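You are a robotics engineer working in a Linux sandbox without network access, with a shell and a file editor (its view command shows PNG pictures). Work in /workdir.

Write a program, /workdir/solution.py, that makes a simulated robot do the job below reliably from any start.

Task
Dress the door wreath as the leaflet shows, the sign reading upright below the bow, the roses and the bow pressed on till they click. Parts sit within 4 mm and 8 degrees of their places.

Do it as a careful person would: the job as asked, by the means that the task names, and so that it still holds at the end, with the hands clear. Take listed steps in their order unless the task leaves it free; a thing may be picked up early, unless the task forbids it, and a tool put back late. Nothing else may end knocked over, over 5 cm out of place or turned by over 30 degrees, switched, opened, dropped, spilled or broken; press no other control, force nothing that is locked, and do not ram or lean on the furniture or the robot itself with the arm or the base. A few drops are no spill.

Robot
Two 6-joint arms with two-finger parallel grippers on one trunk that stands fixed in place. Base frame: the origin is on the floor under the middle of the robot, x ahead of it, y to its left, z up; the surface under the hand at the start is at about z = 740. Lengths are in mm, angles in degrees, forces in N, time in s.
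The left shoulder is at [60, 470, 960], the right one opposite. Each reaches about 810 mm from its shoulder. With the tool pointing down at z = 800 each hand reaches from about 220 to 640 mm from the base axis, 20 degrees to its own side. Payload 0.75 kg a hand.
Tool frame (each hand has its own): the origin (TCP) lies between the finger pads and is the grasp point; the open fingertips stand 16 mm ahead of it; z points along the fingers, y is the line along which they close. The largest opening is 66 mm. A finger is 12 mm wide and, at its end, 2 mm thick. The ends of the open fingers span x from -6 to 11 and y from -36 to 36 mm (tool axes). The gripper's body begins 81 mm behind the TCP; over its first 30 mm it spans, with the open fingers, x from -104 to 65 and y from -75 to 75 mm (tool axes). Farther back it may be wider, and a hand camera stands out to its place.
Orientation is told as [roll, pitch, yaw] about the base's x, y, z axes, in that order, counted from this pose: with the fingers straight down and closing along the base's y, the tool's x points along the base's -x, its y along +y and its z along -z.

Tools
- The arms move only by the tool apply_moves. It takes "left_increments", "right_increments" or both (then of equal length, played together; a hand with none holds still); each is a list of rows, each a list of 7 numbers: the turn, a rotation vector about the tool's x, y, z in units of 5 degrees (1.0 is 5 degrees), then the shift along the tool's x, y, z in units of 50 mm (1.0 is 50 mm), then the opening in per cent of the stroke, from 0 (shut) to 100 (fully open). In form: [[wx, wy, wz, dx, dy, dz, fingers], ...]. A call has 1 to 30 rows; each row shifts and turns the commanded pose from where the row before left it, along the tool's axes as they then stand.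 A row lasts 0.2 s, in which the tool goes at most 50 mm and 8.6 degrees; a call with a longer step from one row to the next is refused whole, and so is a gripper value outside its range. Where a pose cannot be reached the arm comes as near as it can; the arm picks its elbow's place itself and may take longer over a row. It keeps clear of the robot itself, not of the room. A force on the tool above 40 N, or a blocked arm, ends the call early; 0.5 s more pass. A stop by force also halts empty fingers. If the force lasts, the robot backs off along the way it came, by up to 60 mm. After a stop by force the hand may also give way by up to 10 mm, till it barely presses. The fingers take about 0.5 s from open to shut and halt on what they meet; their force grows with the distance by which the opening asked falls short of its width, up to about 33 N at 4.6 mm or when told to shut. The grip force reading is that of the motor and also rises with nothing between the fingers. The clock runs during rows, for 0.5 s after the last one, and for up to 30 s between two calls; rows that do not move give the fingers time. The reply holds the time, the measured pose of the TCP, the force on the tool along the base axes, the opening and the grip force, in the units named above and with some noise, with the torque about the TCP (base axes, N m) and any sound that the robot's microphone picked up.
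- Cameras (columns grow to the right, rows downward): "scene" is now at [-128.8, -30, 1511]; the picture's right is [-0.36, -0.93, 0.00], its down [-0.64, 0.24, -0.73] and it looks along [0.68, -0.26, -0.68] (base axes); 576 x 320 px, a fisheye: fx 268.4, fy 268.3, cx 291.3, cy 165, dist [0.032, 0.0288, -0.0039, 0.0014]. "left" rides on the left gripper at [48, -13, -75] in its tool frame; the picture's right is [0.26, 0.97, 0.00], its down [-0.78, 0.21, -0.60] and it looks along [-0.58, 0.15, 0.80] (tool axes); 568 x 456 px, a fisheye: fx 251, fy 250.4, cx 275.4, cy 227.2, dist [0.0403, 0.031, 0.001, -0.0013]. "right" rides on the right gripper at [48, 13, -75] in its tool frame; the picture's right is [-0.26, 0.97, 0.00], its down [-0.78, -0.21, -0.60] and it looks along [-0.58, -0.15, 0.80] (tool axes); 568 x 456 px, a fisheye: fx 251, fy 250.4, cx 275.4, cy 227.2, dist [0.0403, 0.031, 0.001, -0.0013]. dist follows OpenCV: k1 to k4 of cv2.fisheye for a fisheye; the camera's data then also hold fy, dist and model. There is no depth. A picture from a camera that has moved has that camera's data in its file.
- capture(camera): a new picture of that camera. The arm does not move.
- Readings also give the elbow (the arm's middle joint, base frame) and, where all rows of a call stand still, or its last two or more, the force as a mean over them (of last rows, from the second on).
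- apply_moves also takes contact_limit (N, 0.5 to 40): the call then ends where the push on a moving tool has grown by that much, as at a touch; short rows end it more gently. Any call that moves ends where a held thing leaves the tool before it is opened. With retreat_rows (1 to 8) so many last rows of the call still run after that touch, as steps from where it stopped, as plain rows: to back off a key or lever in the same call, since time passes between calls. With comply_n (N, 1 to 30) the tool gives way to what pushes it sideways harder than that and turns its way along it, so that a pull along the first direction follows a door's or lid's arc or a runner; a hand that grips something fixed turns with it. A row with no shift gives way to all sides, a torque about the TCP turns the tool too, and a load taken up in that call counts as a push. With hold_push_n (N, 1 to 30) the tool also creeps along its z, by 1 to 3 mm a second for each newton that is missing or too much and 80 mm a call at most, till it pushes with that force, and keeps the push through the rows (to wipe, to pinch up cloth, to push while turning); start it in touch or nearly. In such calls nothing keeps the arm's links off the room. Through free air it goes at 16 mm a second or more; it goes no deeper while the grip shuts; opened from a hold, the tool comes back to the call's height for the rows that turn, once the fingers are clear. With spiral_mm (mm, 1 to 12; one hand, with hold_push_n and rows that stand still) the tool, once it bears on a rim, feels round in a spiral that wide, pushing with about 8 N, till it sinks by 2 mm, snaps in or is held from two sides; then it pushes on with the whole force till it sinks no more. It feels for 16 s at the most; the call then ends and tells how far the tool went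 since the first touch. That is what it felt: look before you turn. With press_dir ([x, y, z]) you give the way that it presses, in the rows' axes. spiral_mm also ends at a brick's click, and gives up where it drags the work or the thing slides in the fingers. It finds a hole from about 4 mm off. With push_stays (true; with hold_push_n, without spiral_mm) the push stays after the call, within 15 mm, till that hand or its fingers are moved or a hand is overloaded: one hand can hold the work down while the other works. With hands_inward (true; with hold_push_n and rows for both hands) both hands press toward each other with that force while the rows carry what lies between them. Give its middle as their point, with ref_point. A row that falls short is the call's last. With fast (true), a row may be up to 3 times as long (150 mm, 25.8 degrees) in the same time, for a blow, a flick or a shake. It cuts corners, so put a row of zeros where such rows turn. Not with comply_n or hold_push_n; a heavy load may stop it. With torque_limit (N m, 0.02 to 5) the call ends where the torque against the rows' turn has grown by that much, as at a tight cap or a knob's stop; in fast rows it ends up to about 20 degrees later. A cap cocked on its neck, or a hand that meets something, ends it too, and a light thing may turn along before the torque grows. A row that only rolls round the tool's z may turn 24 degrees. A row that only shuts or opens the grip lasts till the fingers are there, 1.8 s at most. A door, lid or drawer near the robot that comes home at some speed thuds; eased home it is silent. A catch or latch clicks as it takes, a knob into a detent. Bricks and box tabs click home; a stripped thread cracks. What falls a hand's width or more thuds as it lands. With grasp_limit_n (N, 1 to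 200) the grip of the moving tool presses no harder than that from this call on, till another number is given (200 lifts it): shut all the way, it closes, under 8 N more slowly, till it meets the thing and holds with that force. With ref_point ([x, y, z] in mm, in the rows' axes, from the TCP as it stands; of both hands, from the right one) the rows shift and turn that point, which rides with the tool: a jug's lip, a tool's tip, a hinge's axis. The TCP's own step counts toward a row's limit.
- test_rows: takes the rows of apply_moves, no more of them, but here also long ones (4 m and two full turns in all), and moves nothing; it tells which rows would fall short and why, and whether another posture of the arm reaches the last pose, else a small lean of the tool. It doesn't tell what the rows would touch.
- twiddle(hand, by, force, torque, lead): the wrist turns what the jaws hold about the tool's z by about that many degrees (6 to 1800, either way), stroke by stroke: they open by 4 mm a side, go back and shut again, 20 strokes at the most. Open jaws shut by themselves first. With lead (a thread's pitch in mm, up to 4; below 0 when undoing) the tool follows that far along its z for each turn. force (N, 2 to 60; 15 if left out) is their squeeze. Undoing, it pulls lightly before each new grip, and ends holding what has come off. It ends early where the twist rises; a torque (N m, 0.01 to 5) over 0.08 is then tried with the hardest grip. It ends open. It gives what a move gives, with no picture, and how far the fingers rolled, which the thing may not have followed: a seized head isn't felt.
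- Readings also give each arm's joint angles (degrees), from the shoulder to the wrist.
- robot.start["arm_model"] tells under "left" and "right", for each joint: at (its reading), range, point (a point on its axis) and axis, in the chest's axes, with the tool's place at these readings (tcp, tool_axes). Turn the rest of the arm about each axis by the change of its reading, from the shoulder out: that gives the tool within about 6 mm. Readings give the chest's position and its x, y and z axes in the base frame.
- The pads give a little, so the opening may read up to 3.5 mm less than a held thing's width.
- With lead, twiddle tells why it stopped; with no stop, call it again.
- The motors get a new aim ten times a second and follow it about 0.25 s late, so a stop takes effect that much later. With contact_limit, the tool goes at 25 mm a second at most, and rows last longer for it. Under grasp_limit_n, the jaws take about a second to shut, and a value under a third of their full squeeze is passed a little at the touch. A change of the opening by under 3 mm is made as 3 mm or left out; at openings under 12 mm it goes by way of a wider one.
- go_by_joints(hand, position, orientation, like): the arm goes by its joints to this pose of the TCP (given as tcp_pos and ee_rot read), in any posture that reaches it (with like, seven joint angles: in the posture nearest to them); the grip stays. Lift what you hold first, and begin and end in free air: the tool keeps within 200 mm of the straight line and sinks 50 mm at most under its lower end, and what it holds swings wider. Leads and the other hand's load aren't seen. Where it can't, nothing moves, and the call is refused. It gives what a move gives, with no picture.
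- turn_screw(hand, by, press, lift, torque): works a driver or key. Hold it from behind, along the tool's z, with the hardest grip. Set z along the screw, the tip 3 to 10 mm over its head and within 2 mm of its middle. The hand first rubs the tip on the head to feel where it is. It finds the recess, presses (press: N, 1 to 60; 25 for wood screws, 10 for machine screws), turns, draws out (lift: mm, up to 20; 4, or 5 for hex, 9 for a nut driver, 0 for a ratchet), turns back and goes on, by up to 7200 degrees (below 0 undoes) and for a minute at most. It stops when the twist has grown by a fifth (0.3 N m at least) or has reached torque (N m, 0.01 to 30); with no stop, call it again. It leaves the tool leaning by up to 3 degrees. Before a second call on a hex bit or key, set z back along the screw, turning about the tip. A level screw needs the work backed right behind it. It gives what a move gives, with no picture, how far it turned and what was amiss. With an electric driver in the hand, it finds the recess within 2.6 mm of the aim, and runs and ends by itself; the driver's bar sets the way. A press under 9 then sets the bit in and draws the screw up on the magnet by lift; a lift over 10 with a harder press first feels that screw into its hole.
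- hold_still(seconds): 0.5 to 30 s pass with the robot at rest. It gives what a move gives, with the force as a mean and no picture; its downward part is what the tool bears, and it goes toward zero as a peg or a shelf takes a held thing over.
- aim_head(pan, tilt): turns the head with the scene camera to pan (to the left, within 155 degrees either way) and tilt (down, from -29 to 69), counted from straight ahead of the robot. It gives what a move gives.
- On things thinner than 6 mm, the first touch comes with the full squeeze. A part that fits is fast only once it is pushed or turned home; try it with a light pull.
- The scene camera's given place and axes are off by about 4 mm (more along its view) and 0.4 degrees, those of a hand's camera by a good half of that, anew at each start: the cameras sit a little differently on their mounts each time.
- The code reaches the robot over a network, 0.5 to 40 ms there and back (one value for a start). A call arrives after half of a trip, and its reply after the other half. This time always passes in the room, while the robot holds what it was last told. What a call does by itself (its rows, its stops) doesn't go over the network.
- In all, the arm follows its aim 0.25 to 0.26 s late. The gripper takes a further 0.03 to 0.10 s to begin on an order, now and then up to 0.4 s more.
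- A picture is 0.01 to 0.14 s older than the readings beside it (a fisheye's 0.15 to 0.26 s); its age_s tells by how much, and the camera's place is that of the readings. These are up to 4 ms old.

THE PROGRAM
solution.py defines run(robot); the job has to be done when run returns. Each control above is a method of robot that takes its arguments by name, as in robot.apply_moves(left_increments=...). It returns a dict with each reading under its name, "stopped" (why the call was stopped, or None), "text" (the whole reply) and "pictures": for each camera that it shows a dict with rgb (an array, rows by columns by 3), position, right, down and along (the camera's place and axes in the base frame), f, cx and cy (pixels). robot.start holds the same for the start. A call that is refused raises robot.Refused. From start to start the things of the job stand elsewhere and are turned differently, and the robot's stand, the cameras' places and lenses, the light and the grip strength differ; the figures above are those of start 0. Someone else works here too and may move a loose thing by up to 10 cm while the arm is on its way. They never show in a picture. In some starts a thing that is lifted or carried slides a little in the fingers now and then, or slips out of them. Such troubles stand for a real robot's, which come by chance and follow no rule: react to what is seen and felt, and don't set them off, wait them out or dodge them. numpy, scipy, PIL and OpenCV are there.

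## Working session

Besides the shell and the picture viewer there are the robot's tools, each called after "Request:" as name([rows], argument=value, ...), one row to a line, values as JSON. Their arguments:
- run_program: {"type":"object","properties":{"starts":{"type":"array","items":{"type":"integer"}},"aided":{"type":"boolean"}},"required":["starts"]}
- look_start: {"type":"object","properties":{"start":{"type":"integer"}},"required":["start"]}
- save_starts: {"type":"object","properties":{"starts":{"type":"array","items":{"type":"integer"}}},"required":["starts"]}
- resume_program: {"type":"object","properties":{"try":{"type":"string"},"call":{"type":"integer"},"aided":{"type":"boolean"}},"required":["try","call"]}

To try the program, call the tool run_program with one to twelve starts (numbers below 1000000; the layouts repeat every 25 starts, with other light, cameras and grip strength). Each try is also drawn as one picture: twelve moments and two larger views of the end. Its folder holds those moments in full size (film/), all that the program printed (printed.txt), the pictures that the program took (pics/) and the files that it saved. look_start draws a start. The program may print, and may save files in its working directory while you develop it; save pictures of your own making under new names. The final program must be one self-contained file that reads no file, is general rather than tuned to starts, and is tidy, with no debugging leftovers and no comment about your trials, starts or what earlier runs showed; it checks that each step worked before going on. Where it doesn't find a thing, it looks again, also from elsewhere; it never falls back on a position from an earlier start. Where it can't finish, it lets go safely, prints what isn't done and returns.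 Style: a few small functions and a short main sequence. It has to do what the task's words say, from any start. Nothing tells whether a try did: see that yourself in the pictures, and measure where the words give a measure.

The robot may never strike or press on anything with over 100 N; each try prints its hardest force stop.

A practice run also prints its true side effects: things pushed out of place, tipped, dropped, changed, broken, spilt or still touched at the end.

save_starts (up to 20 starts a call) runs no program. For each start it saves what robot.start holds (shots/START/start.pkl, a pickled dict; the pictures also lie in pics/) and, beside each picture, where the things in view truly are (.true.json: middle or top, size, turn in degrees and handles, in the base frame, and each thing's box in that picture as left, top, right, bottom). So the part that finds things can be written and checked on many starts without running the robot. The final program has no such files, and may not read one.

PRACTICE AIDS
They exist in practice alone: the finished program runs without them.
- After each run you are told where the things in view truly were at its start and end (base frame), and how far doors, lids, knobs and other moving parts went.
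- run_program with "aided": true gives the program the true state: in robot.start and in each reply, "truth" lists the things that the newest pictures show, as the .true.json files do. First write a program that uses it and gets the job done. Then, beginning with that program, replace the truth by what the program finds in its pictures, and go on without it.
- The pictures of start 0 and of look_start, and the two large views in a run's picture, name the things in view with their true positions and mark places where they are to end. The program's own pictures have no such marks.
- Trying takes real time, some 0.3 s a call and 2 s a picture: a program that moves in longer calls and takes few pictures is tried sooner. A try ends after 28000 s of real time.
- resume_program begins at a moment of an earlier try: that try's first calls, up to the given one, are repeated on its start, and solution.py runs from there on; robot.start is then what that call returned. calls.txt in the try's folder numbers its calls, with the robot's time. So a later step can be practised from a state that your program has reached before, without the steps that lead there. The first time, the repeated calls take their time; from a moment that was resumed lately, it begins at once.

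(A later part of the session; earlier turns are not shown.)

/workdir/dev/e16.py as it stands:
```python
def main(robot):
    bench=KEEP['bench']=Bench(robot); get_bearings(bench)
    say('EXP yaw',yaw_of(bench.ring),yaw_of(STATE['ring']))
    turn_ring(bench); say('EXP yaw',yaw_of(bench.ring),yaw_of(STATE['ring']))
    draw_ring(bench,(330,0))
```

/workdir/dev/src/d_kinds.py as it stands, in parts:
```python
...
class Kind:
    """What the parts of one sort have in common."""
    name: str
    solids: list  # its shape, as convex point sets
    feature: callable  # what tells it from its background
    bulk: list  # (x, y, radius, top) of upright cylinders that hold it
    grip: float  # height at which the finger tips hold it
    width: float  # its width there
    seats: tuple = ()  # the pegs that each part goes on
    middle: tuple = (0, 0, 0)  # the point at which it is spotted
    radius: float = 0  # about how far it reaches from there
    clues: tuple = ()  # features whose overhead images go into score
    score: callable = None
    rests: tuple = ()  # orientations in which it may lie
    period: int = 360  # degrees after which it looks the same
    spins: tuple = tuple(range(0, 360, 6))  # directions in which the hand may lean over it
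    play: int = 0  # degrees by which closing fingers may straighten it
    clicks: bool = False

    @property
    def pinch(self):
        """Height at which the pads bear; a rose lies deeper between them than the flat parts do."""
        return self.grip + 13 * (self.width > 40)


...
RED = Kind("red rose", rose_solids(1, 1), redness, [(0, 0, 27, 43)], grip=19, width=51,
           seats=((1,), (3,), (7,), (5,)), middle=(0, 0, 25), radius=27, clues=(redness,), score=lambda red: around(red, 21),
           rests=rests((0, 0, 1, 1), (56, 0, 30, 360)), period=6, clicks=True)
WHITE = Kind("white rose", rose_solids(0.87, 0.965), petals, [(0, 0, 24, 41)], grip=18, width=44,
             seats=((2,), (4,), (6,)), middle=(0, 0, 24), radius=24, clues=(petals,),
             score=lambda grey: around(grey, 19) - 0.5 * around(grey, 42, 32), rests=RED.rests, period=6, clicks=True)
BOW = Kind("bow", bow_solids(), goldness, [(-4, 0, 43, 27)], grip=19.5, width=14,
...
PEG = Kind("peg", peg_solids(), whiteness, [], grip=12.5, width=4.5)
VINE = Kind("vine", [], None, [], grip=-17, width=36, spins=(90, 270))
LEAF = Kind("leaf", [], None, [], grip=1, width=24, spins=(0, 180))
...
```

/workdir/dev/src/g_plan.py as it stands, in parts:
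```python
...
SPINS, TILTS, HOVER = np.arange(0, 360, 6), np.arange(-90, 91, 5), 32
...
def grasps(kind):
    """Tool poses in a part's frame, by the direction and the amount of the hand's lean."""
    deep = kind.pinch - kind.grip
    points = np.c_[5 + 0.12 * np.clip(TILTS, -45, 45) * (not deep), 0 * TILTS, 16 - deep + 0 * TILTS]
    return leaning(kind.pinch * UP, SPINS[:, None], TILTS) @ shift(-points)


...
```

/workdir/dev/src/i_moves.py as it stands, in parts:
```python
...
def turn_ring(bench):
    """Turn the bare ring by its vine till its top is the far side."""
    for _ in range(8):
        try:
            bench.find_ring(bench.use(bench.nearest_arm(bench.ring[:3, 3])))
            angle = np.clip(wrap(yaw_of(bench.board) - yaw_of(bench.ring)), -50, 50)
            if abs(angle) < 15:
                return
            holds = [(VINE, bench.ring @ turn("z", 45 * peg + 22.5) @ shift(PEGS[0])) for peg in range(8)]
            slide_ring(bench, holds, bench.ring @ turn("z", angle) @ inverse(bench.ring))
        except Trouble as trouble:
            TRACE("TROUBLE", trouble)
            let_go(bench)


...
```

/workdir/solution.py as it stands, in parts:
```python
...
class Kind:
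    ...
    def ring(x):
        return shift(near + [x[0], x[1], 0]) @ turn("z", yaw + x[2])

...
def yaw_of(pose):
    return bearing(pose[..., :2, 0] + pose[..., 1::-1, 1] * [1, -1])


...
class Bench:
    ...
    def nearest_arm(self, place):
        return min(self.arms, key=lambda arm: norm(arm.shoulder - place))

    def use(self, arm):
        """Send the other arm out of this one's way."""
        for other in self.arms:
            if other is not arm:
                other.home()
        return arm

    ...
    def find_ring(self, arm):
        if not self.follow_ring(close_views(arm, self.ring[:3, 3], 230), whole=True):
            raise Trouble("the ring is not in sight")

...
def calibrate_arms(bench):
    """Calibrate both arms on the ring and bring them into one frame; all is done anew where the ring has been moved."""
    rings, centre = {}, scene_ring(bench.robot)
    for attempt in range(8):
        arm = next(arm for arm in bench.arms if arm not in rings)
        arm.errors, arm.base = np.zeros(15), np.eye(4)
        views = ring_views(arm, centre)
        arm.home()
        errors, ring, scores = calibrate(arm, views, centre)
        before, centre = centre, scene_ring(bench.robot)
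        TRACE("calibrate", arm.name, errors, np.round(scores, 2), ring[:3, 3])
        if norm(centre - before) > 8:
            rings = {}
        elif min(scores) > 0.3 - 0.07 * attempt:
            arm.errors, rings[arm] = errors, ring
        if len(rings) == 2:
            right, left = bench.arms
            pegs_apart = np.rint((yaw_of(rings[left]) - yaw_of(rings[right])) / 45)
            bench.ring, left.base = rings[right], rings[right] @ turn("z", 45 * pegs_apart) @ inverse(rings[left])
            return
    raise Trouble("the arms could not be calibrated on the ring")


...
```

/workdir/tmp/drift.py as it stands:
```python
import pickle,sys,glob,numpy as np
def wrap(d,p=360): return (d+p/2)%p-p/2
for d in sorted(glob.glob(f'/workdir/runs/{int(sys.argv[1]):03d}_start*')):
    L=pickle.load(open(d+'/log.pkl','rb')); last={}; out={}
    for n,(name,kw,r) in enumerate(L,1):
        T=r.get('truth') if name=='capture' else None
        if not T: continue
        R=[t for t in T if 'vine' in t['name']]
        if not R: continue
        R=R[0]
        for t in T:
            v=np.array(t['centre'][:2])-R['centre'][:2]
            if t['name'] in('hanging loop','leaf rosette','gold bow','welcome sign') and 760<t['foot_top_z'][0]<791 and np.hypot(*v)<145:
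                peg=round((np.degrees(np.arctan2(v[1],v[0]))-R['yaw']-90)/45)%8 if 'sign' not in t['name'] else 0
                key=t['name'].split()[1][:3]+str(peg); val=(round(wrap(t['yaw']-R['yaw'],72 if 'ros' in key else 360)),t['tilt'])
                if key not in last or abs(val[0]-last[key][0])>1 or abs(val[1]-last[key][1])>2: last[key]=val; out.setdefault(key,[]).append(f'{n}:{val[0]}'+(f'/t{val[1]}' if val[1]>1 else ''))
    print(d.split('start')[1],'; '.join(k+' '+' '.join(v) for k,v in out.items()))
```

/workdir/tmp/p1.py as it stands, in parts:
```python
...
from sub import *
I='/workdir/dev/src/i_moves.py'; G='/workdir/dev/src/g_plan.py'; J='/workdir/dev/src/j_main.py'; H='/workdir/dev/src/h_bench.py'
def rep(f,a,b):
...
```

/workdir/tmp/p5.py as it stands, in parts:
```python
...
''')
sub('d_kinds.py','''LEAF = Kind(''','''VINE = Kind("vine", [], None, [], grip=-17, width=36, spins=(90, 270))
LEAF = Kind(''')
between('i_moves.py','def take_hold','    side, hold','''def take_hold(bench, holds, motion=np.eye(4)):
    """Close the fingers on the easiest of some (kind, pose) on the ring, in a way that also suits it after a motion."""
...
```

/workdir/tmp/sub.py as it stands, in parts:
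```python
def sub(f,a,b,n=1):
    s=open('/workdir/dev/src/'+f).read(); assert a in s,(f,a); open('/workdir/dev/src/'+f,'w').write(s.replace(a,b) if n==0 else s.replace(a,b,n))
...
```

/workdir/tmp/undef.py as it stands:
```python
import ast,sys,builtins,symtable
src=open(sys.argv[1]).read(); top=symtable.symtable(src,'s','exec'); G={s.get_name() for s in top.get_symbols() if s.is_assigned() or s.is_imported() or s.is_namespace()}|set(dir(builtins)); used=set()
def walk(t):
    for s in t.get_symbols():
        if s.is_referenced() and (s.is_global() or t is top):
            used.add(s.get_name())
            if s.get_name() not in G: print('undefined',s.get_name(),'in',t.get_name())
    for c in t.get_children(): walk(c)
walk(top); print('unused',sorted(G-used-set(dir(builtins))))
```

```bash
cd /workdir && cat tmp/sub.py && python3 - <<'E'
import sys; sys.path.insert(0,'tmp')
from sub import *
sub('d_kinds.py','''    clicks: bool = False

    @property
    def pinch(self):
        """Height at which the pads bear; a rose lies deeper between them than the flat parts do."""
        return self.grip + 13 * (self.width > 40)
''','''    depth: float = 0  # how far behind the finger tips the pads bear on it
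    clicks: bool = False

    @property
    def pinch(self):
        return self.grip + self.depth
''')
sub('d_kinds.py',"(56, 0, 30, 360)), period=6, clicks=True)","(56, 0, 30, 360)), period=6, depth=13, clicks=True)")
sub('d_kinds.py',"rests=RED.rests, period=6, clicks=True)","rests=RED.rests, period=6, depth=13, clicks=True)")
sub('d_kinds.py',"grip=-17, width=36","grip=-17, width=46")
sub('g_plan.py','''    deep = kind.pinch - kind.grip
    points = np.c_[5 + 0.12 * np.clip(TILTS, -45, 45) * (not deep), 0 * TILTS, 16 - deep + 0 * TILTS]''','''    points = np.c_[5 + 0.12 * np.clip(TILTS, -45, 45) * (not kind.depth), 0 * TILTS, 16 - kind.depth + 0 * TILTS]''')
sub('i_moves.py','''    for _ in range(8):
        try:
            bench.find_ring(bench.use(bench.nearest_arm(bench.ring[:3, 3])))
            angle = np.clip(wrap(yaw_of(bench.board) - yaw_of(bench.ring)), -50, 50)
            if abs(angle) < 15:
                return
''','''    for attempt in range(8):
        try:
            if attempt == 0 or not turned:
                bench.find_ring(bench.use(bench.nearest_arm(bench.ring[:3, 3])))
            turned, angle = False, np.clip(wrap(yaw_of(bench.board) - yaw_of(bench.ring)), -50, 50)
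            if abs(angle) < 15:
                return
''') if False else None
E
dev/mk.sh dev/e16.py && python3 tmp/undef.py solution.py; python3 tmp/drift.py 29 | head -60
```

```text
def sub(f,a,b,n=1):
    s=open('/workdir/dev/src/'+f).read(); assert a in s,(f,a); open('/workdir/dev/src/'+f,'w').write(s.replace(a,b) if n==0 else s.replace(a,b,n))
def between(f,a,b,new):
    s=open('/workdir/dev/src/'+f).read(); i=s.index(a); j=s.index(b,i) if b else len(s); open('/workdir/dev/src/'+f,'w').write(s[:i]+new+s[j:])
unused []
10 ros5 253:1; ros7 332:0 1169:2; ros3 407:0 1169:-2 1431:0; ros1 486:1 833:-1; sig0 567:0; loo0 644:2/t8 833:7/t9 1431:9/t2; bow0 1431:-3
15 ros5 260:-12 297:-5 733:-7 1352:-5 1414:-3 1739:-5; ros7 379:-1 849:-3; ros3 458:-1; ros1 536:0 913:-2 985:0; sig0 620:0; loo0 702:-4/t9 733:-7/t9 762:-2/t9 849:-7/t9 1507:8/t8 1539:-5/t9 1573:8/t8 1614:-1/t8 1739:1/t2; bow0 1739:-2
16 ros5 228:1; ros7 351:0 1045:-3 1101:-5 1257:-3; ros3 430:1 1045:-1 1393:1; ros1 533:1 893:-1; sig0 615:0; loo0 748:-1/t8 827:-3/t9 893:-7/t9 1327:10/t8 1359:-4/t9 1393:8/t9 1433:-1/t8 1864:-1/t2; bow0 1806:2
17 ros5 264:0 1776:2; ros7 349:-2 1361:-5 2105:-3; ros3 433:8 467:-12 569:-7 710:-3; ros1 833:1 1845:-2 2105:0; sig0 957:0; loo0 1171:5/t9 1237:7/t9 1275:3/t8 1569:7/t9 1989:3/t9 2105:5/t8 2196:4/t2; bow0 2196:-4
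18 ros5 268:-1; ros7 372:0 926:-2 1264:0; ros3 492:0; ros1 609:0 926:-2 1470:0; sig0 694:0; loo0 773:-1/t8 854:3/t9 993:8/t9 1350:-4/t8 1470:-2/t2; bow0 1470:-2
19 ros7 220:18; ros1 301:16; ros5 386:15; ros3 468:18; sig0 556:90
20 ros5 222:0 1008:-2 1146:0; ros7 329:7 358:1 1078:3; ros3 437:0 1289:-2; ros1 526:1; sig0 616:0; loo0 791:-1/t9 1008:-3/t9 1078:-6/t9 1616:-6/t2; bow0 1616:-4
21 ros7 188:18 977:16 1049:18 1321:16 1441:13 1580:11 1683:9 1923:7; ros1 269:18 1117:20 1223:22 1423:24 1461:26 1663:28 1822:30 1923:32 2064:34; ros5 343:18 977:16 1202:14 1321:12 1441:9 1580:7 1683:5 1822:3 1923:1; ros3 431:18 843:15 1223:17 1423:20 1461:22 1683:24 1905:27 2064:29; sig0 546:90; loo2 686:90/t10 698:92/t9 843:95/t9 911:97/t9
22 ros5 225:-1 1165:1; ros7 305:-2 825:-4; ros3 395:0 825:3 1030:1 1492:-1; ros1 493:0 897:-2 1165:-5; sig0 572:0; loo0 696:0/t9 825:-2/t9 897:-6/t9 1165:-8/t9
24 ros5 227:0 310:-2 846:0 974:4 1110:-3 1150:3 1454:5 1557:3 1650:1 1984:-1 2169:-3 2303:-5; ros7 310:12 341:1 779:-1 846:1 1650:3 1674:5 2015:8 2282:10; ros3 418:0 846:2 1634:0 1674:-2 1999:-4 2169:-6 2303:-8; ros1 499:-7 531:-2 846:-4 974:-7 1045:-5 1215:-8 1539:-6 1634:-4 1674:0 1999:3 2169:5 2282:7 2303:9; sig0 614:0; loo0 696:-3/t9 779:-8/t9
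4 ros5 234:-2; ros6 335:1; ros7 361:0 835:-2 1107:0; ros3 444:0 1173:-2; ros1 525:0 1107:-2 1450:0; sig0 605:-1 1107:1 1327:-1; loo0 685:-1/t9 835:-3/t9 900:-7/t10 1262:-5/t9 1296:6/t9 1327:1/t9 1450:3/t2; bow0 1450:-3
8 ros5 226:0 1113:2; ros7 308:1 768:-2 970:0; ros3 389:-1 768:1 1039:-1; ros1 470:0 900:-2 1113:-4 1308:-2; sig0 554:0; loo0 681:0/t9 768:-3/t9 835:-6/t9 900:-8/t9 1276:7/t8 1375:2/t8 1406:6/t9 1610:6/t2; bow0 1610:0
```

Request:
run_program(starts=[1,19,21,23], aided=true)

```text
start 1: the program ran to its end; ended at 369 s after 273 calls; force stops 0; side effects: none; picture: runs/033_start1/film.png
truly, at the start (base frame, mm): vine ring middle [562.0, 23.0, 772.0], turned 4.0 degrees; leaf rosette middle [688.0, 370.0, 754.0], turned -157.0 degrees; leaf rosette middle [656.0, 238.0, 754.0], turned -65.0 degrees; leaf rosette middle [542.0, 359.0, 754.0], turned -40.0 degrees; leaf rosette middle [543.0, 241.0, 754.0], turned -15.0 degrees; welcome sign middle [419.0, 292.0, 761.0], turned -90.0 degrees; hanging loop middle [652.0, -173.0, 754.0], turned -90.0 degrees; red rose head middle [373.0, -3.0, 771.0], turned 155.0 degrees; red rose head middle [490.0, -248.0, 771.0], turned -90.0 degrees; red rose head middle [438.0, -428.0, 762.0], turned 168.0 degrees; red rose head middle [567.0, -266.0, 771.0], turned 92.0 degrees; white rose head middle [370.0, -236.0, 769.0], turned 0.0 degrees; white rose head middle [553.0, -152.0, 769.0], turned -96.0 degrees; white rose head middle [487.0, -333.0, 769.0], turned -90.0 degrees; gold bow middle [674.0, -387.0, 758.0], turned 64.0 degrees; wreath board middle [534.0, 27.0, 749.0], turned -90.0 degrees
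truly, at the end (base frame, mm): vine ring middle [464.0, 16.0, 772.0], turned -88.0 degrees; leaf rosette middle [688.0, 370.0, 754.0], turned -157.0 degrees; leaf rosette middle [656.0, 238.0, 754.0], turned -65.0 degrees; leaf rosette middle [542.0, 359.0, 754.0], turned -40.0 degrees; leaf rosette middle [543.0, 241.0, 754.0], turned -15.0 degrees; welcome sign middle [419.0, 292.0, 761.0], turned -90.0 degrees; hanging loop middle [652.0, -173.0, 754.0], turned -90.0 degrees; red rose head middle [610.0, 302.0, 771.0], turned -172.0 degrees; red rose head middle [490.0, -248.0, 771.0], turned -90.0 degrees; red rose head middle [438.0, -428.0, 762.0], turned 168.0 degrees; red rose head middle [567.0, -266.0, 771.0], turned 92.0 degrees; white rose head middle [370.0, -236.0, 769.0], turned 0.0 degrees; white rose head middle [553.0, -152.0, 769.0], turned -96.0 degrees; white rose head middle [487.0, -333.0, 769.0], turned -90.0 degrees; gold bow middle [674.0, -387.0, 758.0], turned 64.0 degrees; wreath board middle [534.0, 27.0, 749.0], turned -90.0 degrees

start 19: the program ran to its end; ended at 365 s after 273 calls; force stops 0; side effects: none; picture: runs/033_start19/film.png
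truly, at the start (base frame, mm): vine ring middle [422.0, 130.0, 772.0], turned -178.0 degrees; leaf rosette middle [610.0, 492.0, 754.0], turned 164.0 degrees; leaf rosette middle [589.0, 322.0, 754.0], turned -94.0 degrees; leaf rosette middle [495.0, 494.0, 754.0], turned -73.0 degrees; leaf rosette middle [454.0, 344.0, 754.0], turned -15.0 degrees; welcome sign middle [330.0, 395.0, 761.0], turned -90.0 degrees; hanging loop middle [620.0, 68.0, 754.0], turned -89.0 degrees; red rose head middle [315.0, -60.0, 771.0], turned -90.0 degrees; red rose head middle [381.0, -139.0, 771.0], turned -155.0 degrees; red rose head middle [289.0, -338.0, 762.0], turned -152.0 degrees; red rose head middle [513.0, -232.0, 771.0], turned 125.0 degrees; white rose head middle [483.0, -139.0, 769.0], turned 105.0 degrees; white rose head middle [457.0, -42.0, 769.0], turned 61.0 degrees; white rose head middle [409.0, -300.0, 760.0], turned -76.0 degrees; gold bow middle [683.0, -232.0, 754.0], turned -70.0 degrees; wreath board middle [445.0, 130.0, 749.0], turned -90.0 degrees
truly, at the end (base frame, mm): vine ring middle [370.0, 89.0, 772.0], turned -90.0 degrees; leaf rosette middle [610.0, 492.0, 754.0], turned 164.0 degrees; leaf rosette middle [589.0, 322.0, 754.0], turned -94.0 degrees; leaf rosette middle [495.0, 494.0, 754.0], turned -73.0 degrees; leaf rosette middle [454.0, 344.0, 754.0], turned -15.0 degrees; welcome sign middle [330.0, 395.0, 761.0], turned -90.0 degrees; hanging loop middle [620.0, 68.0, 754.0], turned -89.0 degrees; red rose head middle [315.0, -60.0, 771.0], turned -90.0 degrees; red rose head middle [381.0, -139.0, 771.0], turned -155.0 degrees; red rose head middle [289.0, -338.0, 762.0], turned -152.0 degrees; white rose head middle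 [483.0, -139.0, 769.0], turned 105.0 degrees; white rose head middle [457.0, -42.0, 769.0], turned 61.0 degrees; gold bow middle [683.0, -232.0, 754.0], turned -70.0 degrees; wreath board middle [445.0, 130.0, 749.0], turned -90.0 degrees; folded pink t-shirt middle [445.0, 675.0, 771.0], turned -89.0 degrees; folded pink t-shirt middle [455.0, 679.0, 750.0], turned -91.0 degrees

start 21: the program ran to its end; ended at 269 s after 201 calls; force stops 0; side effects: none; picture: runs/033_start21/film.png
truly, at the start (base frame, mm): vine ring middle [422.0, 10.0, 772.0], turned 179.0 degrees; leaf rosette middle [633.0, 397.0, 754.0], turned -112.0 degrees; leaf rosette middle [636.0, 224.0, 754.0], turned 160.0 degrees; leaf rosette middle [501.0, 398.0, 754.0], turned -154.0 degrees; leaf rosette middle [504.0, 244.0, 754.0], turned -15.0 degrees; welcome sign middle [380.0, 295.0, 761.0], turned -90.0 degrees; hanging loop middle [626.0, 100.0, 754.0], turned -36.0 degrees; red rose head middle [382.0, -167.0, 771.0], turned 0.0 degrees; red rose head middle [450.0, -245.0, 771.0], turned -90.0 degrees; red rose head middle [322.0, -422.0, 762.0], turned -6.0 degrees; red rose head middle [547.0, -198.0, 771.0], turned 108.0 degrees; white rose head middle [331.0, -255.0, 769.0], turned 62.0 degrees; white rose head middle [450.0, -160.0, 769.0], turned -90.0 degrees; white rose head middle [493.0, -425.0, 760.0], turned 127.0 degrees; gold bow middle [633.0, -316.0, 763.0], turned -54.0 degrees; wreath board middle [495.0, 30.0, 749.0], turned -90.0 degrees
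truly, at the end (base frame, mm): vine ring middle [431.0, 12.0, 772.0], turned -90.0 degrees; leaf rosette middle [633.0, 397.0, 754.0], turned -112.0 degrees; leaf rosette middle [636.0, 224.0, 754.0], turned 160.0 degrees; leaf rosette middle [501.0, 398.0, 754.0], turned -154.0 degrees; leaf rosette middle [504.0, 244.0, 754.0], turned -15.0 degrees; welcome sign middle [380.0, 295.0, 761.0], turned -90.0 degrees; hanging loop middle [626.0, 100.0, 754.0], turned -36.0 degrees; red rose head middle [382.0, -167.0, 771.0], turned 0.0 degrees; red rose head middle [450.0, -245.0, 771.0], turned -90.0 degrees; red rose head middle [322.0, -422.0, 762.0], turned -6.0 degrees; red rose head middle [547.0, -198.0, 771.0], turned 108.0 degrees; white rose head middle [331.0, -255.0, 769.0], turned 62.0 degrees; white rose head middle [450.0, -160.0, 769.0], turned -90.0 degrees; white rose head middle [493.0, -425.0, 760.0], turned 127.0 degrees; gold bow middle [633.0, -316.0, 763.0], turned -54.0 degrees; wreath board middle [495.0, 30.0, 749.0], turned -90.0 degrees

start 23: the program ran to its end; ended at 407 s after 299 calls; force stops 0; side effects: none; picture: runs/033_start23/film.png
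truly, at the start (base frame, mm): vine ring middle [516.0, 114.0, 772.0], turned -2.0 degrees; leaf rosette middle [642.0, 485.0, 754.0], turned -112.0 degrees; leaf rosette middle [608.0, 339.0, 754.0], turned -65.0 degrees; leaf rosette middle [493.0, 486.0, 754.0], turned -116.0 degrees; leaf rosette middle [495.0, 342.0, 754.0], turned -15.0 degrees; welcome sign middle [371.0, 392.0, 761.0], turned -90.0 degrees; hanging loop middle [329.0, 32.0, 753.0], turned -87.0 degrees; red rose head middle [358.0, -63.0, 771.0], turned -90.0 degrees; red rose head middle [491.0, -170.0, 771.0], turned 101.0 degrees; red rose head middle [360.0, -157.0, 771.0], turned 115.0 degrees; red rose head middle [590.0, -303.0, 762.0], turned 167.0 degrees; white rose head middle [504.0, -257.0, 769.0], turned 64.0 degrees; white rose head middle [574.0, -74.0, 769.0], turned 56.0 degrees; white rose head middle [382.0, -318.0, 760.0], turned 160.0 degrees; gold bow middle [601.0, -172.0, 763.0], turned -90.0 degrees; wreath board middle [487.0, 128.0, 749.0], turned -90.0 degrees
truly, at the end (base frame, mm): vine ring middle [411.0, 83.0, 772.0], turned -91.0 degrees; leaf rosette middle [642.0, 485.0, 754.0], turned -112.0 degrees; leaf rosette middle [608.0, 339.0, 754.0], turned -65.0 degrees; leaf rosette middle [493.0, 486.0, 754.0], turned -116.0 degrees; leaf rosette middle [495.0, 342.0, 754.0], turned -15.0 degrees; welcome sign middle [371.0, 392.0, 761.0], turned -90.0 degrees; hanging loop middle [445.0, 399.0, 754.0], turned -61.0 degrees; red rose head middle [358.0, -63.0, 771.0], turned -90.0 degrees; red rose head middle [491.0, -170.0, 771.0], turned 101.0 degrees; red rose head middle [360.0, -157.0, 771.0], turned 115.0 degrees; white rose head middle [504.0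, -257.0, 769.0], turned 64.0 degrees; white rose head middle [574.0, -74.0, 769.0], turned 56.0 degrees; white rose head middle [382.0, -318.0, 760.0], turned 160.0 degrees; gold bow middle [601.0, -172.0, 763.0], turned -90.0 degrees; wreath board middle [487.0, 128.0, 749.0], turned -90.0 degrees; folded pink t-shirt middle [495.0, 675.0, 771.0], turned -89.0 degrees
```

```bash
cd /workdir && for s in 4 8 10 15 16 17 18 20; do echo "== $s"; grep -E "check hanging|wire|check bow|seek.*True|TROUBLE" runs/029_start$s/notes.txt | awk -F'[][]' '$2>1000' | cut -c1-150 | grep -v "^.*seek" | tail -22; done
```

```text
== 4
[1240] check hanging loop 0.48 [-0.9 -0.2  2.4] 8.6 -8.0 ringerr [-1.3 -1.3] 0.0 parterr [-2.5 -1.5 12.5] T 9 yaw -1 #184
[1240] take hold wire (0, 0, 0) right 2 10.14
[1250] grab wire 4.7 [-0.7 -1.7 -4.6] [  35.3   62.3   43.1   -5.7   54.6 -161.3]
[1271] check hanging loop 0.49 [-1.  -0.2  3. ] 8.6 -6.7 ringerr [-1.8 -1.3] 0.5 parterr [-3.1 -1.7 13.3] T 9 yaw -1 #189
[1271] take hold wire (0, 0, 0) right 2 9.76
[1284] grab wire 3.1 [-0.1  0.2  1. ] [  35.2   61.4   44.    -5.1   54.1 -163. ]
[1305] check hanging loop 0.48 [-0.9  0.1  2.5] 9.1 5.4 ringerr [-1.9 -1.5] -0.1 parterr [-2.9 -1.9 13. ] T 9 yaw -1 #194
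[1305] take hold wire (0, 0, 0) right 1 9.69
[1316] grab wire 2.8 [-1.7 -1.9 -5.2] [35.7 65.2 37.1 -6.2 58.6 21.4]
[1337] check hanging loop 0.49 [-0.1  0.6  2.4] 8.5 0.2 ringerr [-2.8 -1.7] -0.4 parterr [-3.3 -1.3 12.2] T 9 yaw -1 #199
[1460] check bow 0.48 [-0.7 -0.2  1.2] 0.7 -2.5 ringerr [-0.8 -1.6] -0.2 parterr [-1.6 -2.1  0.2] T 0 yaw 0 #219
[1535] check hanging loop 0.51 [ 0.1 -0.9  3.6] 4.8 3.0 ringerr [-1.4 -1.5] -0.3 parterr [-3.1 -2.2  6.5] T 2 yaw 0 #239
== 8
[1246] check hanging loop 0.48 [-0.8 -0.3  2. ] 10.8 -7.6 ringerr [ 3.5 -0.5] -0.5 parterr [ 2.  -1.2 12.4] T 9 yaw 0 #184
[1246] take hold wire (0, 0, 0) left 11 10.01
[1265] grab wire 3.2 [-0.3  0.7  0.6] [38.9 63.7 39.6 -3.3 57.  20.9]
[1286] check hanging loop 0.44 [-0.8  0.   3.9] 9.9 7.1 ringerr [ 2.9 -1.7] -0.1 parterr [ 2.2 -2.5 12. ] T 8 yaw 0 #189
[1286] take hold wire (0, 0, 0) left 10 6.2
[1297] grab wire 5.9 [ 0.5  1.3 -2. ] [38.1 63.1 40.7 -3.  56.8 18.8]
[1318] check hanging loop 0.45 [-0.6 -0.2  3.6] 11.1 7.1 ringerr [ 2.6 -1.1] 0.3 parterr [ 2.2 -1.4 14.2] T 9 yaw -1 #194
[1318] take hold wire (0, 0, 0) left 10 7.82
[1329] grab wire 5.2 [ 1.4 -0.6  0.2] [38.1 63.8 39.2 -2.  56.7 17.2]
[1349] check hanging loop 0.44 [-1.1 -1.   3.1] 9.4 7.3 ringerr [ 3.  -0.8] 0.2 parterr [ 1.2 -2.  12.1] T 7 yaw 0 #199
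[1349] take hold wire (0, 0, 0) left 10 10.74
[1358] grab wire 4.9 [ 0.9  0.9 -0.9] [  38.5   62.7   42.1   -2.3   55.3 -162.1]
[1364] TROUBLE the hanging loop does not lie as it should
[1384] check hanging loop 0.45 [-0.4 -0.3  1.6] 8.1 0.9 ringerr [ 3.  -0.5] 0.3 parterr [ 2.1 -1.5 10.8] T 8 yaw -1 #204
[1519] TROUBLE the right arm stopped short: something is in the way
[1619] check bow 0.5 [-0.1 -0.3  1. ] 0.5 -0.5 ringerr [ 3.2 -0.9] -0.0 parterr [ 3.1 -1.8  0.4] T 0 yaw -1 #237
[1688] check hanging loop 0.56 [-0.3 -0.3  5.6] 7.5 5.0 ringerr [ 3.3 -1.1] -0.1 parterr [ 2.2 -1.9  8.3] T 2 yaw -1 #257
[1688] take hold wire (0, 0, 0) right 0 inf
[1688] TROUBLE the wire on the ring is out of reach
[1706] check hanging loop 0.56 [-0.8  1.7  2.7] 5.3 3.3 ringerr [ 3.3 -0.9] -0.1 parterr [1.8 0.1 5.8] T 2 yaw -3 #261
== 10
[1282] check hanging loop 0.53 [-1.  -0.1  2.1] 8.5 6.4 ringerr [-2.1 -0.2] 0.2 parterr [-3.9 -0.1 12.7] T 9 yaw 0 #195
[1282] take hold wire (0, 0, 0) right 0 inf
[1282] TROUBLE the wire on the ring is out of reach
[1299] check hanging loop 0.54 [-1.2 -0.1  2.3] 9.0 6.2 ringerr [-2.2 -0.2] 0.2 parterr [-4.2 -0.2 13. ] T 9 yaw -1 #199
[1299] take hold wire (0, 0, 0) right 0 inf
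[1299] TROUBLE the wire on the ring is out of reach
[1316] check hanging loop 0.54 [-1.   0.   1.9] 8.8 6.1 ringerr [-2.1 -0.4] 0.3 parterr [-3.9 -0.1 12.6] T 9 yaw -1 #203
[1316] take hold wire (0, 0, 0) right 0 inf
[1316] TROUBLE the wire on the ring is out of reach
[1333] check hanging loop 0.53 [-1.  -0.2  2.2] 8.7 6.6 ringerr [-2.2 -0.2] 0.2 parterr [-4.  -0.3 12.7] T 9 yaw 0 #207
[1333] take hold wire (0, 0, 0) right 0 inf
[1333] TROUBLE the wire on the ring is out of reach
[1350] check hanging loop 0.54 [-1.1  0.1  2. ] 8.9 6.0 ringerr [-2.1 -0.1] 0.2 parterr [-4.   0.1 12.6] T 9 yaw -1 #211
[1350] take hold wire (0, 0, 0) right 0 inf
[1350] TROUBLE the wire on the ring is out of reach
[1440] check bow 0.49 [-0.1 -0.3  0.5] 0.6 -2.7 ringerr [-2.9 -0.1] 0.4 parterr [-2.  -0.1 -0.1] T 0 yaw 1 #225
[1506] check hanging loop 0.58 [0.1 0.2 1.8] 2.7 8.3 ringerr [-2.7 -0.1] 0.5 parterr [-3.3  0.3  4.9] T 2 yaw 0 #245
[1506] take hold wire (0, 0, 0) right 0 inf
[1506] TROUBLE the wire on the ring is out of reach
[1523] check hanging loop 0.57 [0.5 0.4 4.3] 5.2 7.7 ringerr [-2.9 -0.2] 0.5 parterr [-3.1  0.5  6.9] T 2 yaw -1 #249
[1523] take hold wire (0, 0, 0) right 0 inf
[1523] TROUBLE the wire on the ring is out of reach
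== 15
[1159] TROUBLE the right arm stopped short: out of reach
[1276] TROUBLE the white rose is no longer where it was
[1372] TROUBLE the fingers did not close on the leaf as they should
[1476] check hanging loop 0.52 [-1.7 -0.9  3.2] 10.2 -7.2 ringerr [-3.4  6.3] 0.9 parterr [-4.8  6.3 14.5] T 9 yaw 1 #215
[1476] take hold wire (0, 0, 0) left 11 6.22
[1496] grab wire 2.7 [-0.1 -0.1 -0.5] [40.4 64.2 38.5 -9.4 61.  21. ]
[1517] check hanging loop 0.46 [-0.8 -0.2  1.6] 6.2 7.1 ringerr [-1.7  5.1] 0.5 parterr [-3.3  6.2 10.9] T 8 yaw 0 #220
[1517] take hold wire (0, 0, 0) left 10 5.67
[1528] grab wire 2.9 [-1.9 -1.4 -1. ] [39.5 62.6 41.3 -7.7 58.9 18.2]
[1549] check hanging loop 0.46 [-0.7  0.3  1.6] 7.5 -6.1 ringerr [-1.8  3.9] 0.7 parterr [-3.1  5.9 11.9] T 9 yaw 0 #225
[1549] take hold wire (0, 0, 0) left 11 6.49
[1562] grab wire 2.7 [-0.3 -1.   1.1] [40.4 63.2 40.  -9.3 59.7 21.4]
[1583] check hanging loop 0.46 [-1.   0.1  1.7] 6.4 6.1 ringerr [-1.6  5. ] 1.0 parterr [-3.4  6.9 10.8] T 8 yaw -1 #230
[1583] take hold wire (0, 0, 0) left 10 5.88
[1597] grab wire 2.7 [ 1.1 -1.6  3.5] [39.4 62.8 40.1 -7.2 59.3 15.9]
[1603] TROUBLE the hanging loop does not lie as it should
[1624] check hanging loop 0.47 [-0.8  0.8  1.4] 7.1 -2.8 ringerr [-2.5  5.1] 1.2 parterr [-2.8  7.2 10.4] T 8 yaw -1 #235
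[1664] TROUBLE the fingers did not close on the bow as they should
[1746] check bow 0.51 [-0.9 -0.6  0.9] 0.6 -1.2 ringerr [-2.4  6.3] 0.3 parterr [-2.4  6.7  1.3] T 0 yaw 1 #254
[1812] check hanging loop 0.58 [-0.9 -1.2  1.7] 6.6 2.5 ringerr [-2.4  7.1] 0.2 parterr [-4.   6.4  5.6] T 2 yaw 2 #274
== 16
[1303] check hanging loop 0.48 [-0.7 -0.4  2.3] 10.4 -6.6 ringerr [-5.6  6.3] 1.3 parterr [-6.   8.4 13. ] T 9 yaw 2 #190
[1303] take hold wire (0, 0, 0) left 11 1.7
[1316] grab wire 2.8 [-0.4  0.5 -0.4] [36.6 51.4 62.7 -1.1 52.8 18.2]
[1337] check hanging loop 0.46 [-1.6  0.3  2.5] 8.4 9.9 ringerr [-5.4  6.5] 0.6 parterr [-7.   8.1 10.6] T 8 yaw 0 #195
[1337] take hold wire (0, 0, 0) left 10 1.43
[1348] grab wire 4.0 [-1.7  0.4 -2.1] [35.9 50.4 64.6 -0.8 51.6 17.5]
[1369] check hanging loop 0.46 [-1.6  0.6  1.7] 9.0 -5.3 ringerr [-5.3  6. ] 1.0 parterr [-7.5  9.1 11. ] T 9 yaw 0 #200
[1369] take hold wire (0, 0, 0) left 10 1.74
[1382] grab wire 5.4 [ 0.4 -0.6 -0.5] [35.3 52.7 60.2  3.7 53.2 -0. ]
[1403] check hanging loop 0.47 [-2.1 -0.   2.7] 9.0 7.7 ringerr [-5.1  7.4] 0.8 parterr [-7.9  8.7 12.6] T 9 yaw 1 #205
[1403] take hold wire (0, 0, 0) left 10 1.48
[1416] grab wire 2.8 [-0.3 -0.  -1.2] [36.1 51.3 62.5 -0.3 52.5 15.1]
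[1422] TROUBLE the hanging loop does not lie as it should
[1443] check hanging loop 0.46 [-2.1  1.   1.9] 7.7 -3.2 ringerr [-4.5  6.7] 1.7 parterr [-7.2  9.5 10. ] T 8 yaw -1 #210
[1519] TROUBLE the bow lies badly in the fingers
[1584] TROUBLE the bow lies badly in the fingers
[1653] TROUBLE the bow lies badly in the fingers
[1724] TROUBLE the bow lies badly in the fingers
[1794] TROUBLE the right arm stopped short: stopped in row 7 (right hand): the held thing left the tool; the commanded pose is now the measured one
[1874] check bow 0.44 [-0.7 -0.2  0.9] 0.4 3.0 ringerr [-4.7  6.3] 0.8 parterr [-4.4  8.8 -0.2] T 0 yaw 1 #261
[1939] check hanging loop 0.52 [-1.2  1.5 -0.3] 0.4 -1.7 ringerr [-5.1  5.3] 0.6 parterr [-6.9  8.9  1.6] T 2 yaw 0 #279
== 17
[1073] TROUBLE the hanging loop would not go onto its peg
[1178] check hanging loop 0.44 [0.4 0.1 2.3] 8.7 5.3 ringerr [ 2.9 -1.3] 0.3 parterr [ 3.2 -1.8 11.1] T 9 yaw 1 #158
[1178] take hold wire (0, 0, 0) left 9 2.06
[1192] grab wire 3.1 [-2.2 -0.2 -1.1] [36.2 55.3 59.4  2.8 34.1 -2.9]
[1213] check hanging loop 0.43 [-0.5  0.5  2.9] 9.6 4.7 ringerr [ 3.6 -0.6] 0.1 parterr [ 2.9 -0.5 12.9] T 9 yaw -1 #163
[1213] take hold wire (0, 0, 0) left 10 2.11
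[1226] grab wire 3.4 [-0.5 -0.7 -0.9] [ 38.7  55.7  57.8 -10.4  37.3  22.7]
[1247] check hanging loop 0.45 [-0.7  0.5  2.4] 10.3 6.9 ringerr [ 4.5 -0.8] -0.1 parterr [ 3.7 -0.9 13.2] T 9 yaw 0 #168
[1247] take hold wire (0, 0, 0) left 10 2.23
[1264] grab wire 3.2 [-0.3 -0.3 -0.4] [ 39.7  53.6  63.8 -19.6  30.   34.4]
[1284] check hanging loop 0.4 [-0.2 -0.1  1.8] 7.4 3.0 ringerr [ 4.5 -0.6] 0.1 parterr [ 3.5 -0.9 10.3] T 8 yaw 0 #173
[1626] TROUBLE the right arm stopped short: something is in the way
[1966] check hanging loop 0.5 [-1.2 -0.2  4.6] 10.0 5.9 ringerr [ 5.  -1.1] 0.4 parterr [ 3.1 -0.7 13.3] T 10 yaw -1 #275
[1966] take hold wire (0, 0, 0) left 10 3.05
[1978] grab wire 3.1 [ 0.2 -0.2  0.3] [43.4 55.7 54.4 -7.4 49.5 24.2]
[1998] check hanging loop 0.45 [-1.4 -0.4  2.8] 7.7 1.9 ringerr [ 5.1 -0.1] 0.3 parterr [ 3.1 -0.3 12.4] T 9 yaw -1 #280
[2099] TROUBLE the bow would not go onto its peg
[2206] check bow 0.45 [ 0.1 -0.8  0.9] 0.8 -4.7 ringerr [ 4.1 -0.9] 0.6 parterr [ 4.6 -0.6 -0.6] T 0 yaw 0 #311
[2264] check hanging loop 0.53 [ 0.4 -1.   2. ] 3.1 3.9 ringerr [ 4.4 -1. ] 0.5 parterr [ 4.2 -1.2  3.5] T 2 yaw 0 #329
== 18
[1328] check hanging loop 0.54 [-0.5 -0.2  2.4] 9.1 7.5 ringerr [-5.1  7.2] 0.5 parterr [-5.5  8.  12.7] T 9 yaw 1 #192
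[1328] take hold wire (0, 0, 0) right 1 5.55
[1339] grab wire 2.7 [-0.2 -0.5 -0.6] [ 41.3  60.5  46.  -13.5  55.5  29.7]
[1359] check hanging loop 0.55 [-0.3 -0.8  3.4] 9.5 -3.8 ringerr [-5.2  6.6] 0.9 parterr [-5.3  7.5 11.6] T 8 yaw 1 #197
[1480] check bow 0.5 [-0.6 -0.3  0.7] 0.8 -1.6 ringerr [-4.3  7. ] 0.7 parterr [-4.6  8.2  0.2] T 0 yaw 1 #217
[1549] check hanging loop 0.6 [-0.1  0.3  2.7] 4.9 -3.2 ringerr [-4.7  7.2] 0.7 parterr [-5.5  8.3  5.4] T 2 yaw -1 #236
== 20
[1366] take hold wire (0, 0, 0) right 0 inf
[1366] TROUBLE the wire on the ring is out of reach
[1383] check hanging loop 0.53 [-1.2  0.2  1. ] 7.0 -7.7 ringerr [-9.9 10.8] 0.9 parterr [-10.9  13.4  12.2] T 9 yaw 0 #204
[1383] take hold wire (0, 0, 0) right 0 inf
[1383] TROUBLE the wire on the ring is out of reach
[1400] check hanging loop 0.54 [-1.   0.3  1.2] 7.5 -7.5 ringerr [-9.9 10.7] 0.9 parterr [-10.7  13.4  12.4] T 9 yaw 0 #208
[1400] take hold wire (0, 0, 0) right 0 inf
[1400] TROUBLE the wire on the ring is out of reach
[1417] check hanging loop 0.52 [-1.8 -0.6  3.1] 8.6 -6.8 ringerr [-9.9 10.7] 0.9 parterr [-11.5  12.5  14.2] T 9 yaw 1 #212
[1417] take hold wire (0, 0, 0) right 0 inf
[1417] TROUBLE the wire on the ring is out of reach
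[1434] check hanging loop 0.52 [-1.4 -0.3  2.7] 8.5 -7.2 ringerr [-9.9 10.7] 0.9 parterr [-11.1  12.8  14.1] T 9 yaw 1 #216
[1434] take hold wire (0, 0, 0) right 0 inf
[1434] TROUBLE the wire on the ring is out of reach
[1451] check hanging loop 0.52 [-0.7  0.2  0.8] 7.4 -7.4 ringerr [-9.9 10.8] 0.9 parterr [-10.3  13.5  11.9] T 9 yaw 0 #220
[1451] take hold wire (0, 0, 0) right 0 inf
[1451] TROUBLE the wire on the ring is out of reach
[1468] check hanging loop 0.53 [-1.1  0.3  1.3] 7.6 -7.5 ringerr [-9.9 10.7] 0.9 parterr [-10.7  13.4  12.4] T 9 yaw 0 #224
[1468] take hold wire (0, 0, 0) right 0 inf
[1468] TROUBLE the wire on the ring is out of reach
[1626] check bow 0.52 [-0.1  0.2 -0. ] 1.3 -3.8 ringerr [-8.3 10.8] 1.1 parterr [-8.5 12.3  0.1] T 0 yaw 1 #246
[1695] check hanging loop 0.58 [-0.6 -1.9 -1.7] 0.7 -4.3 ringerr [-8.2 11.4] 1.2 parterr [-9.4 11.5  2.3] T 2 yaw 3 #266
```

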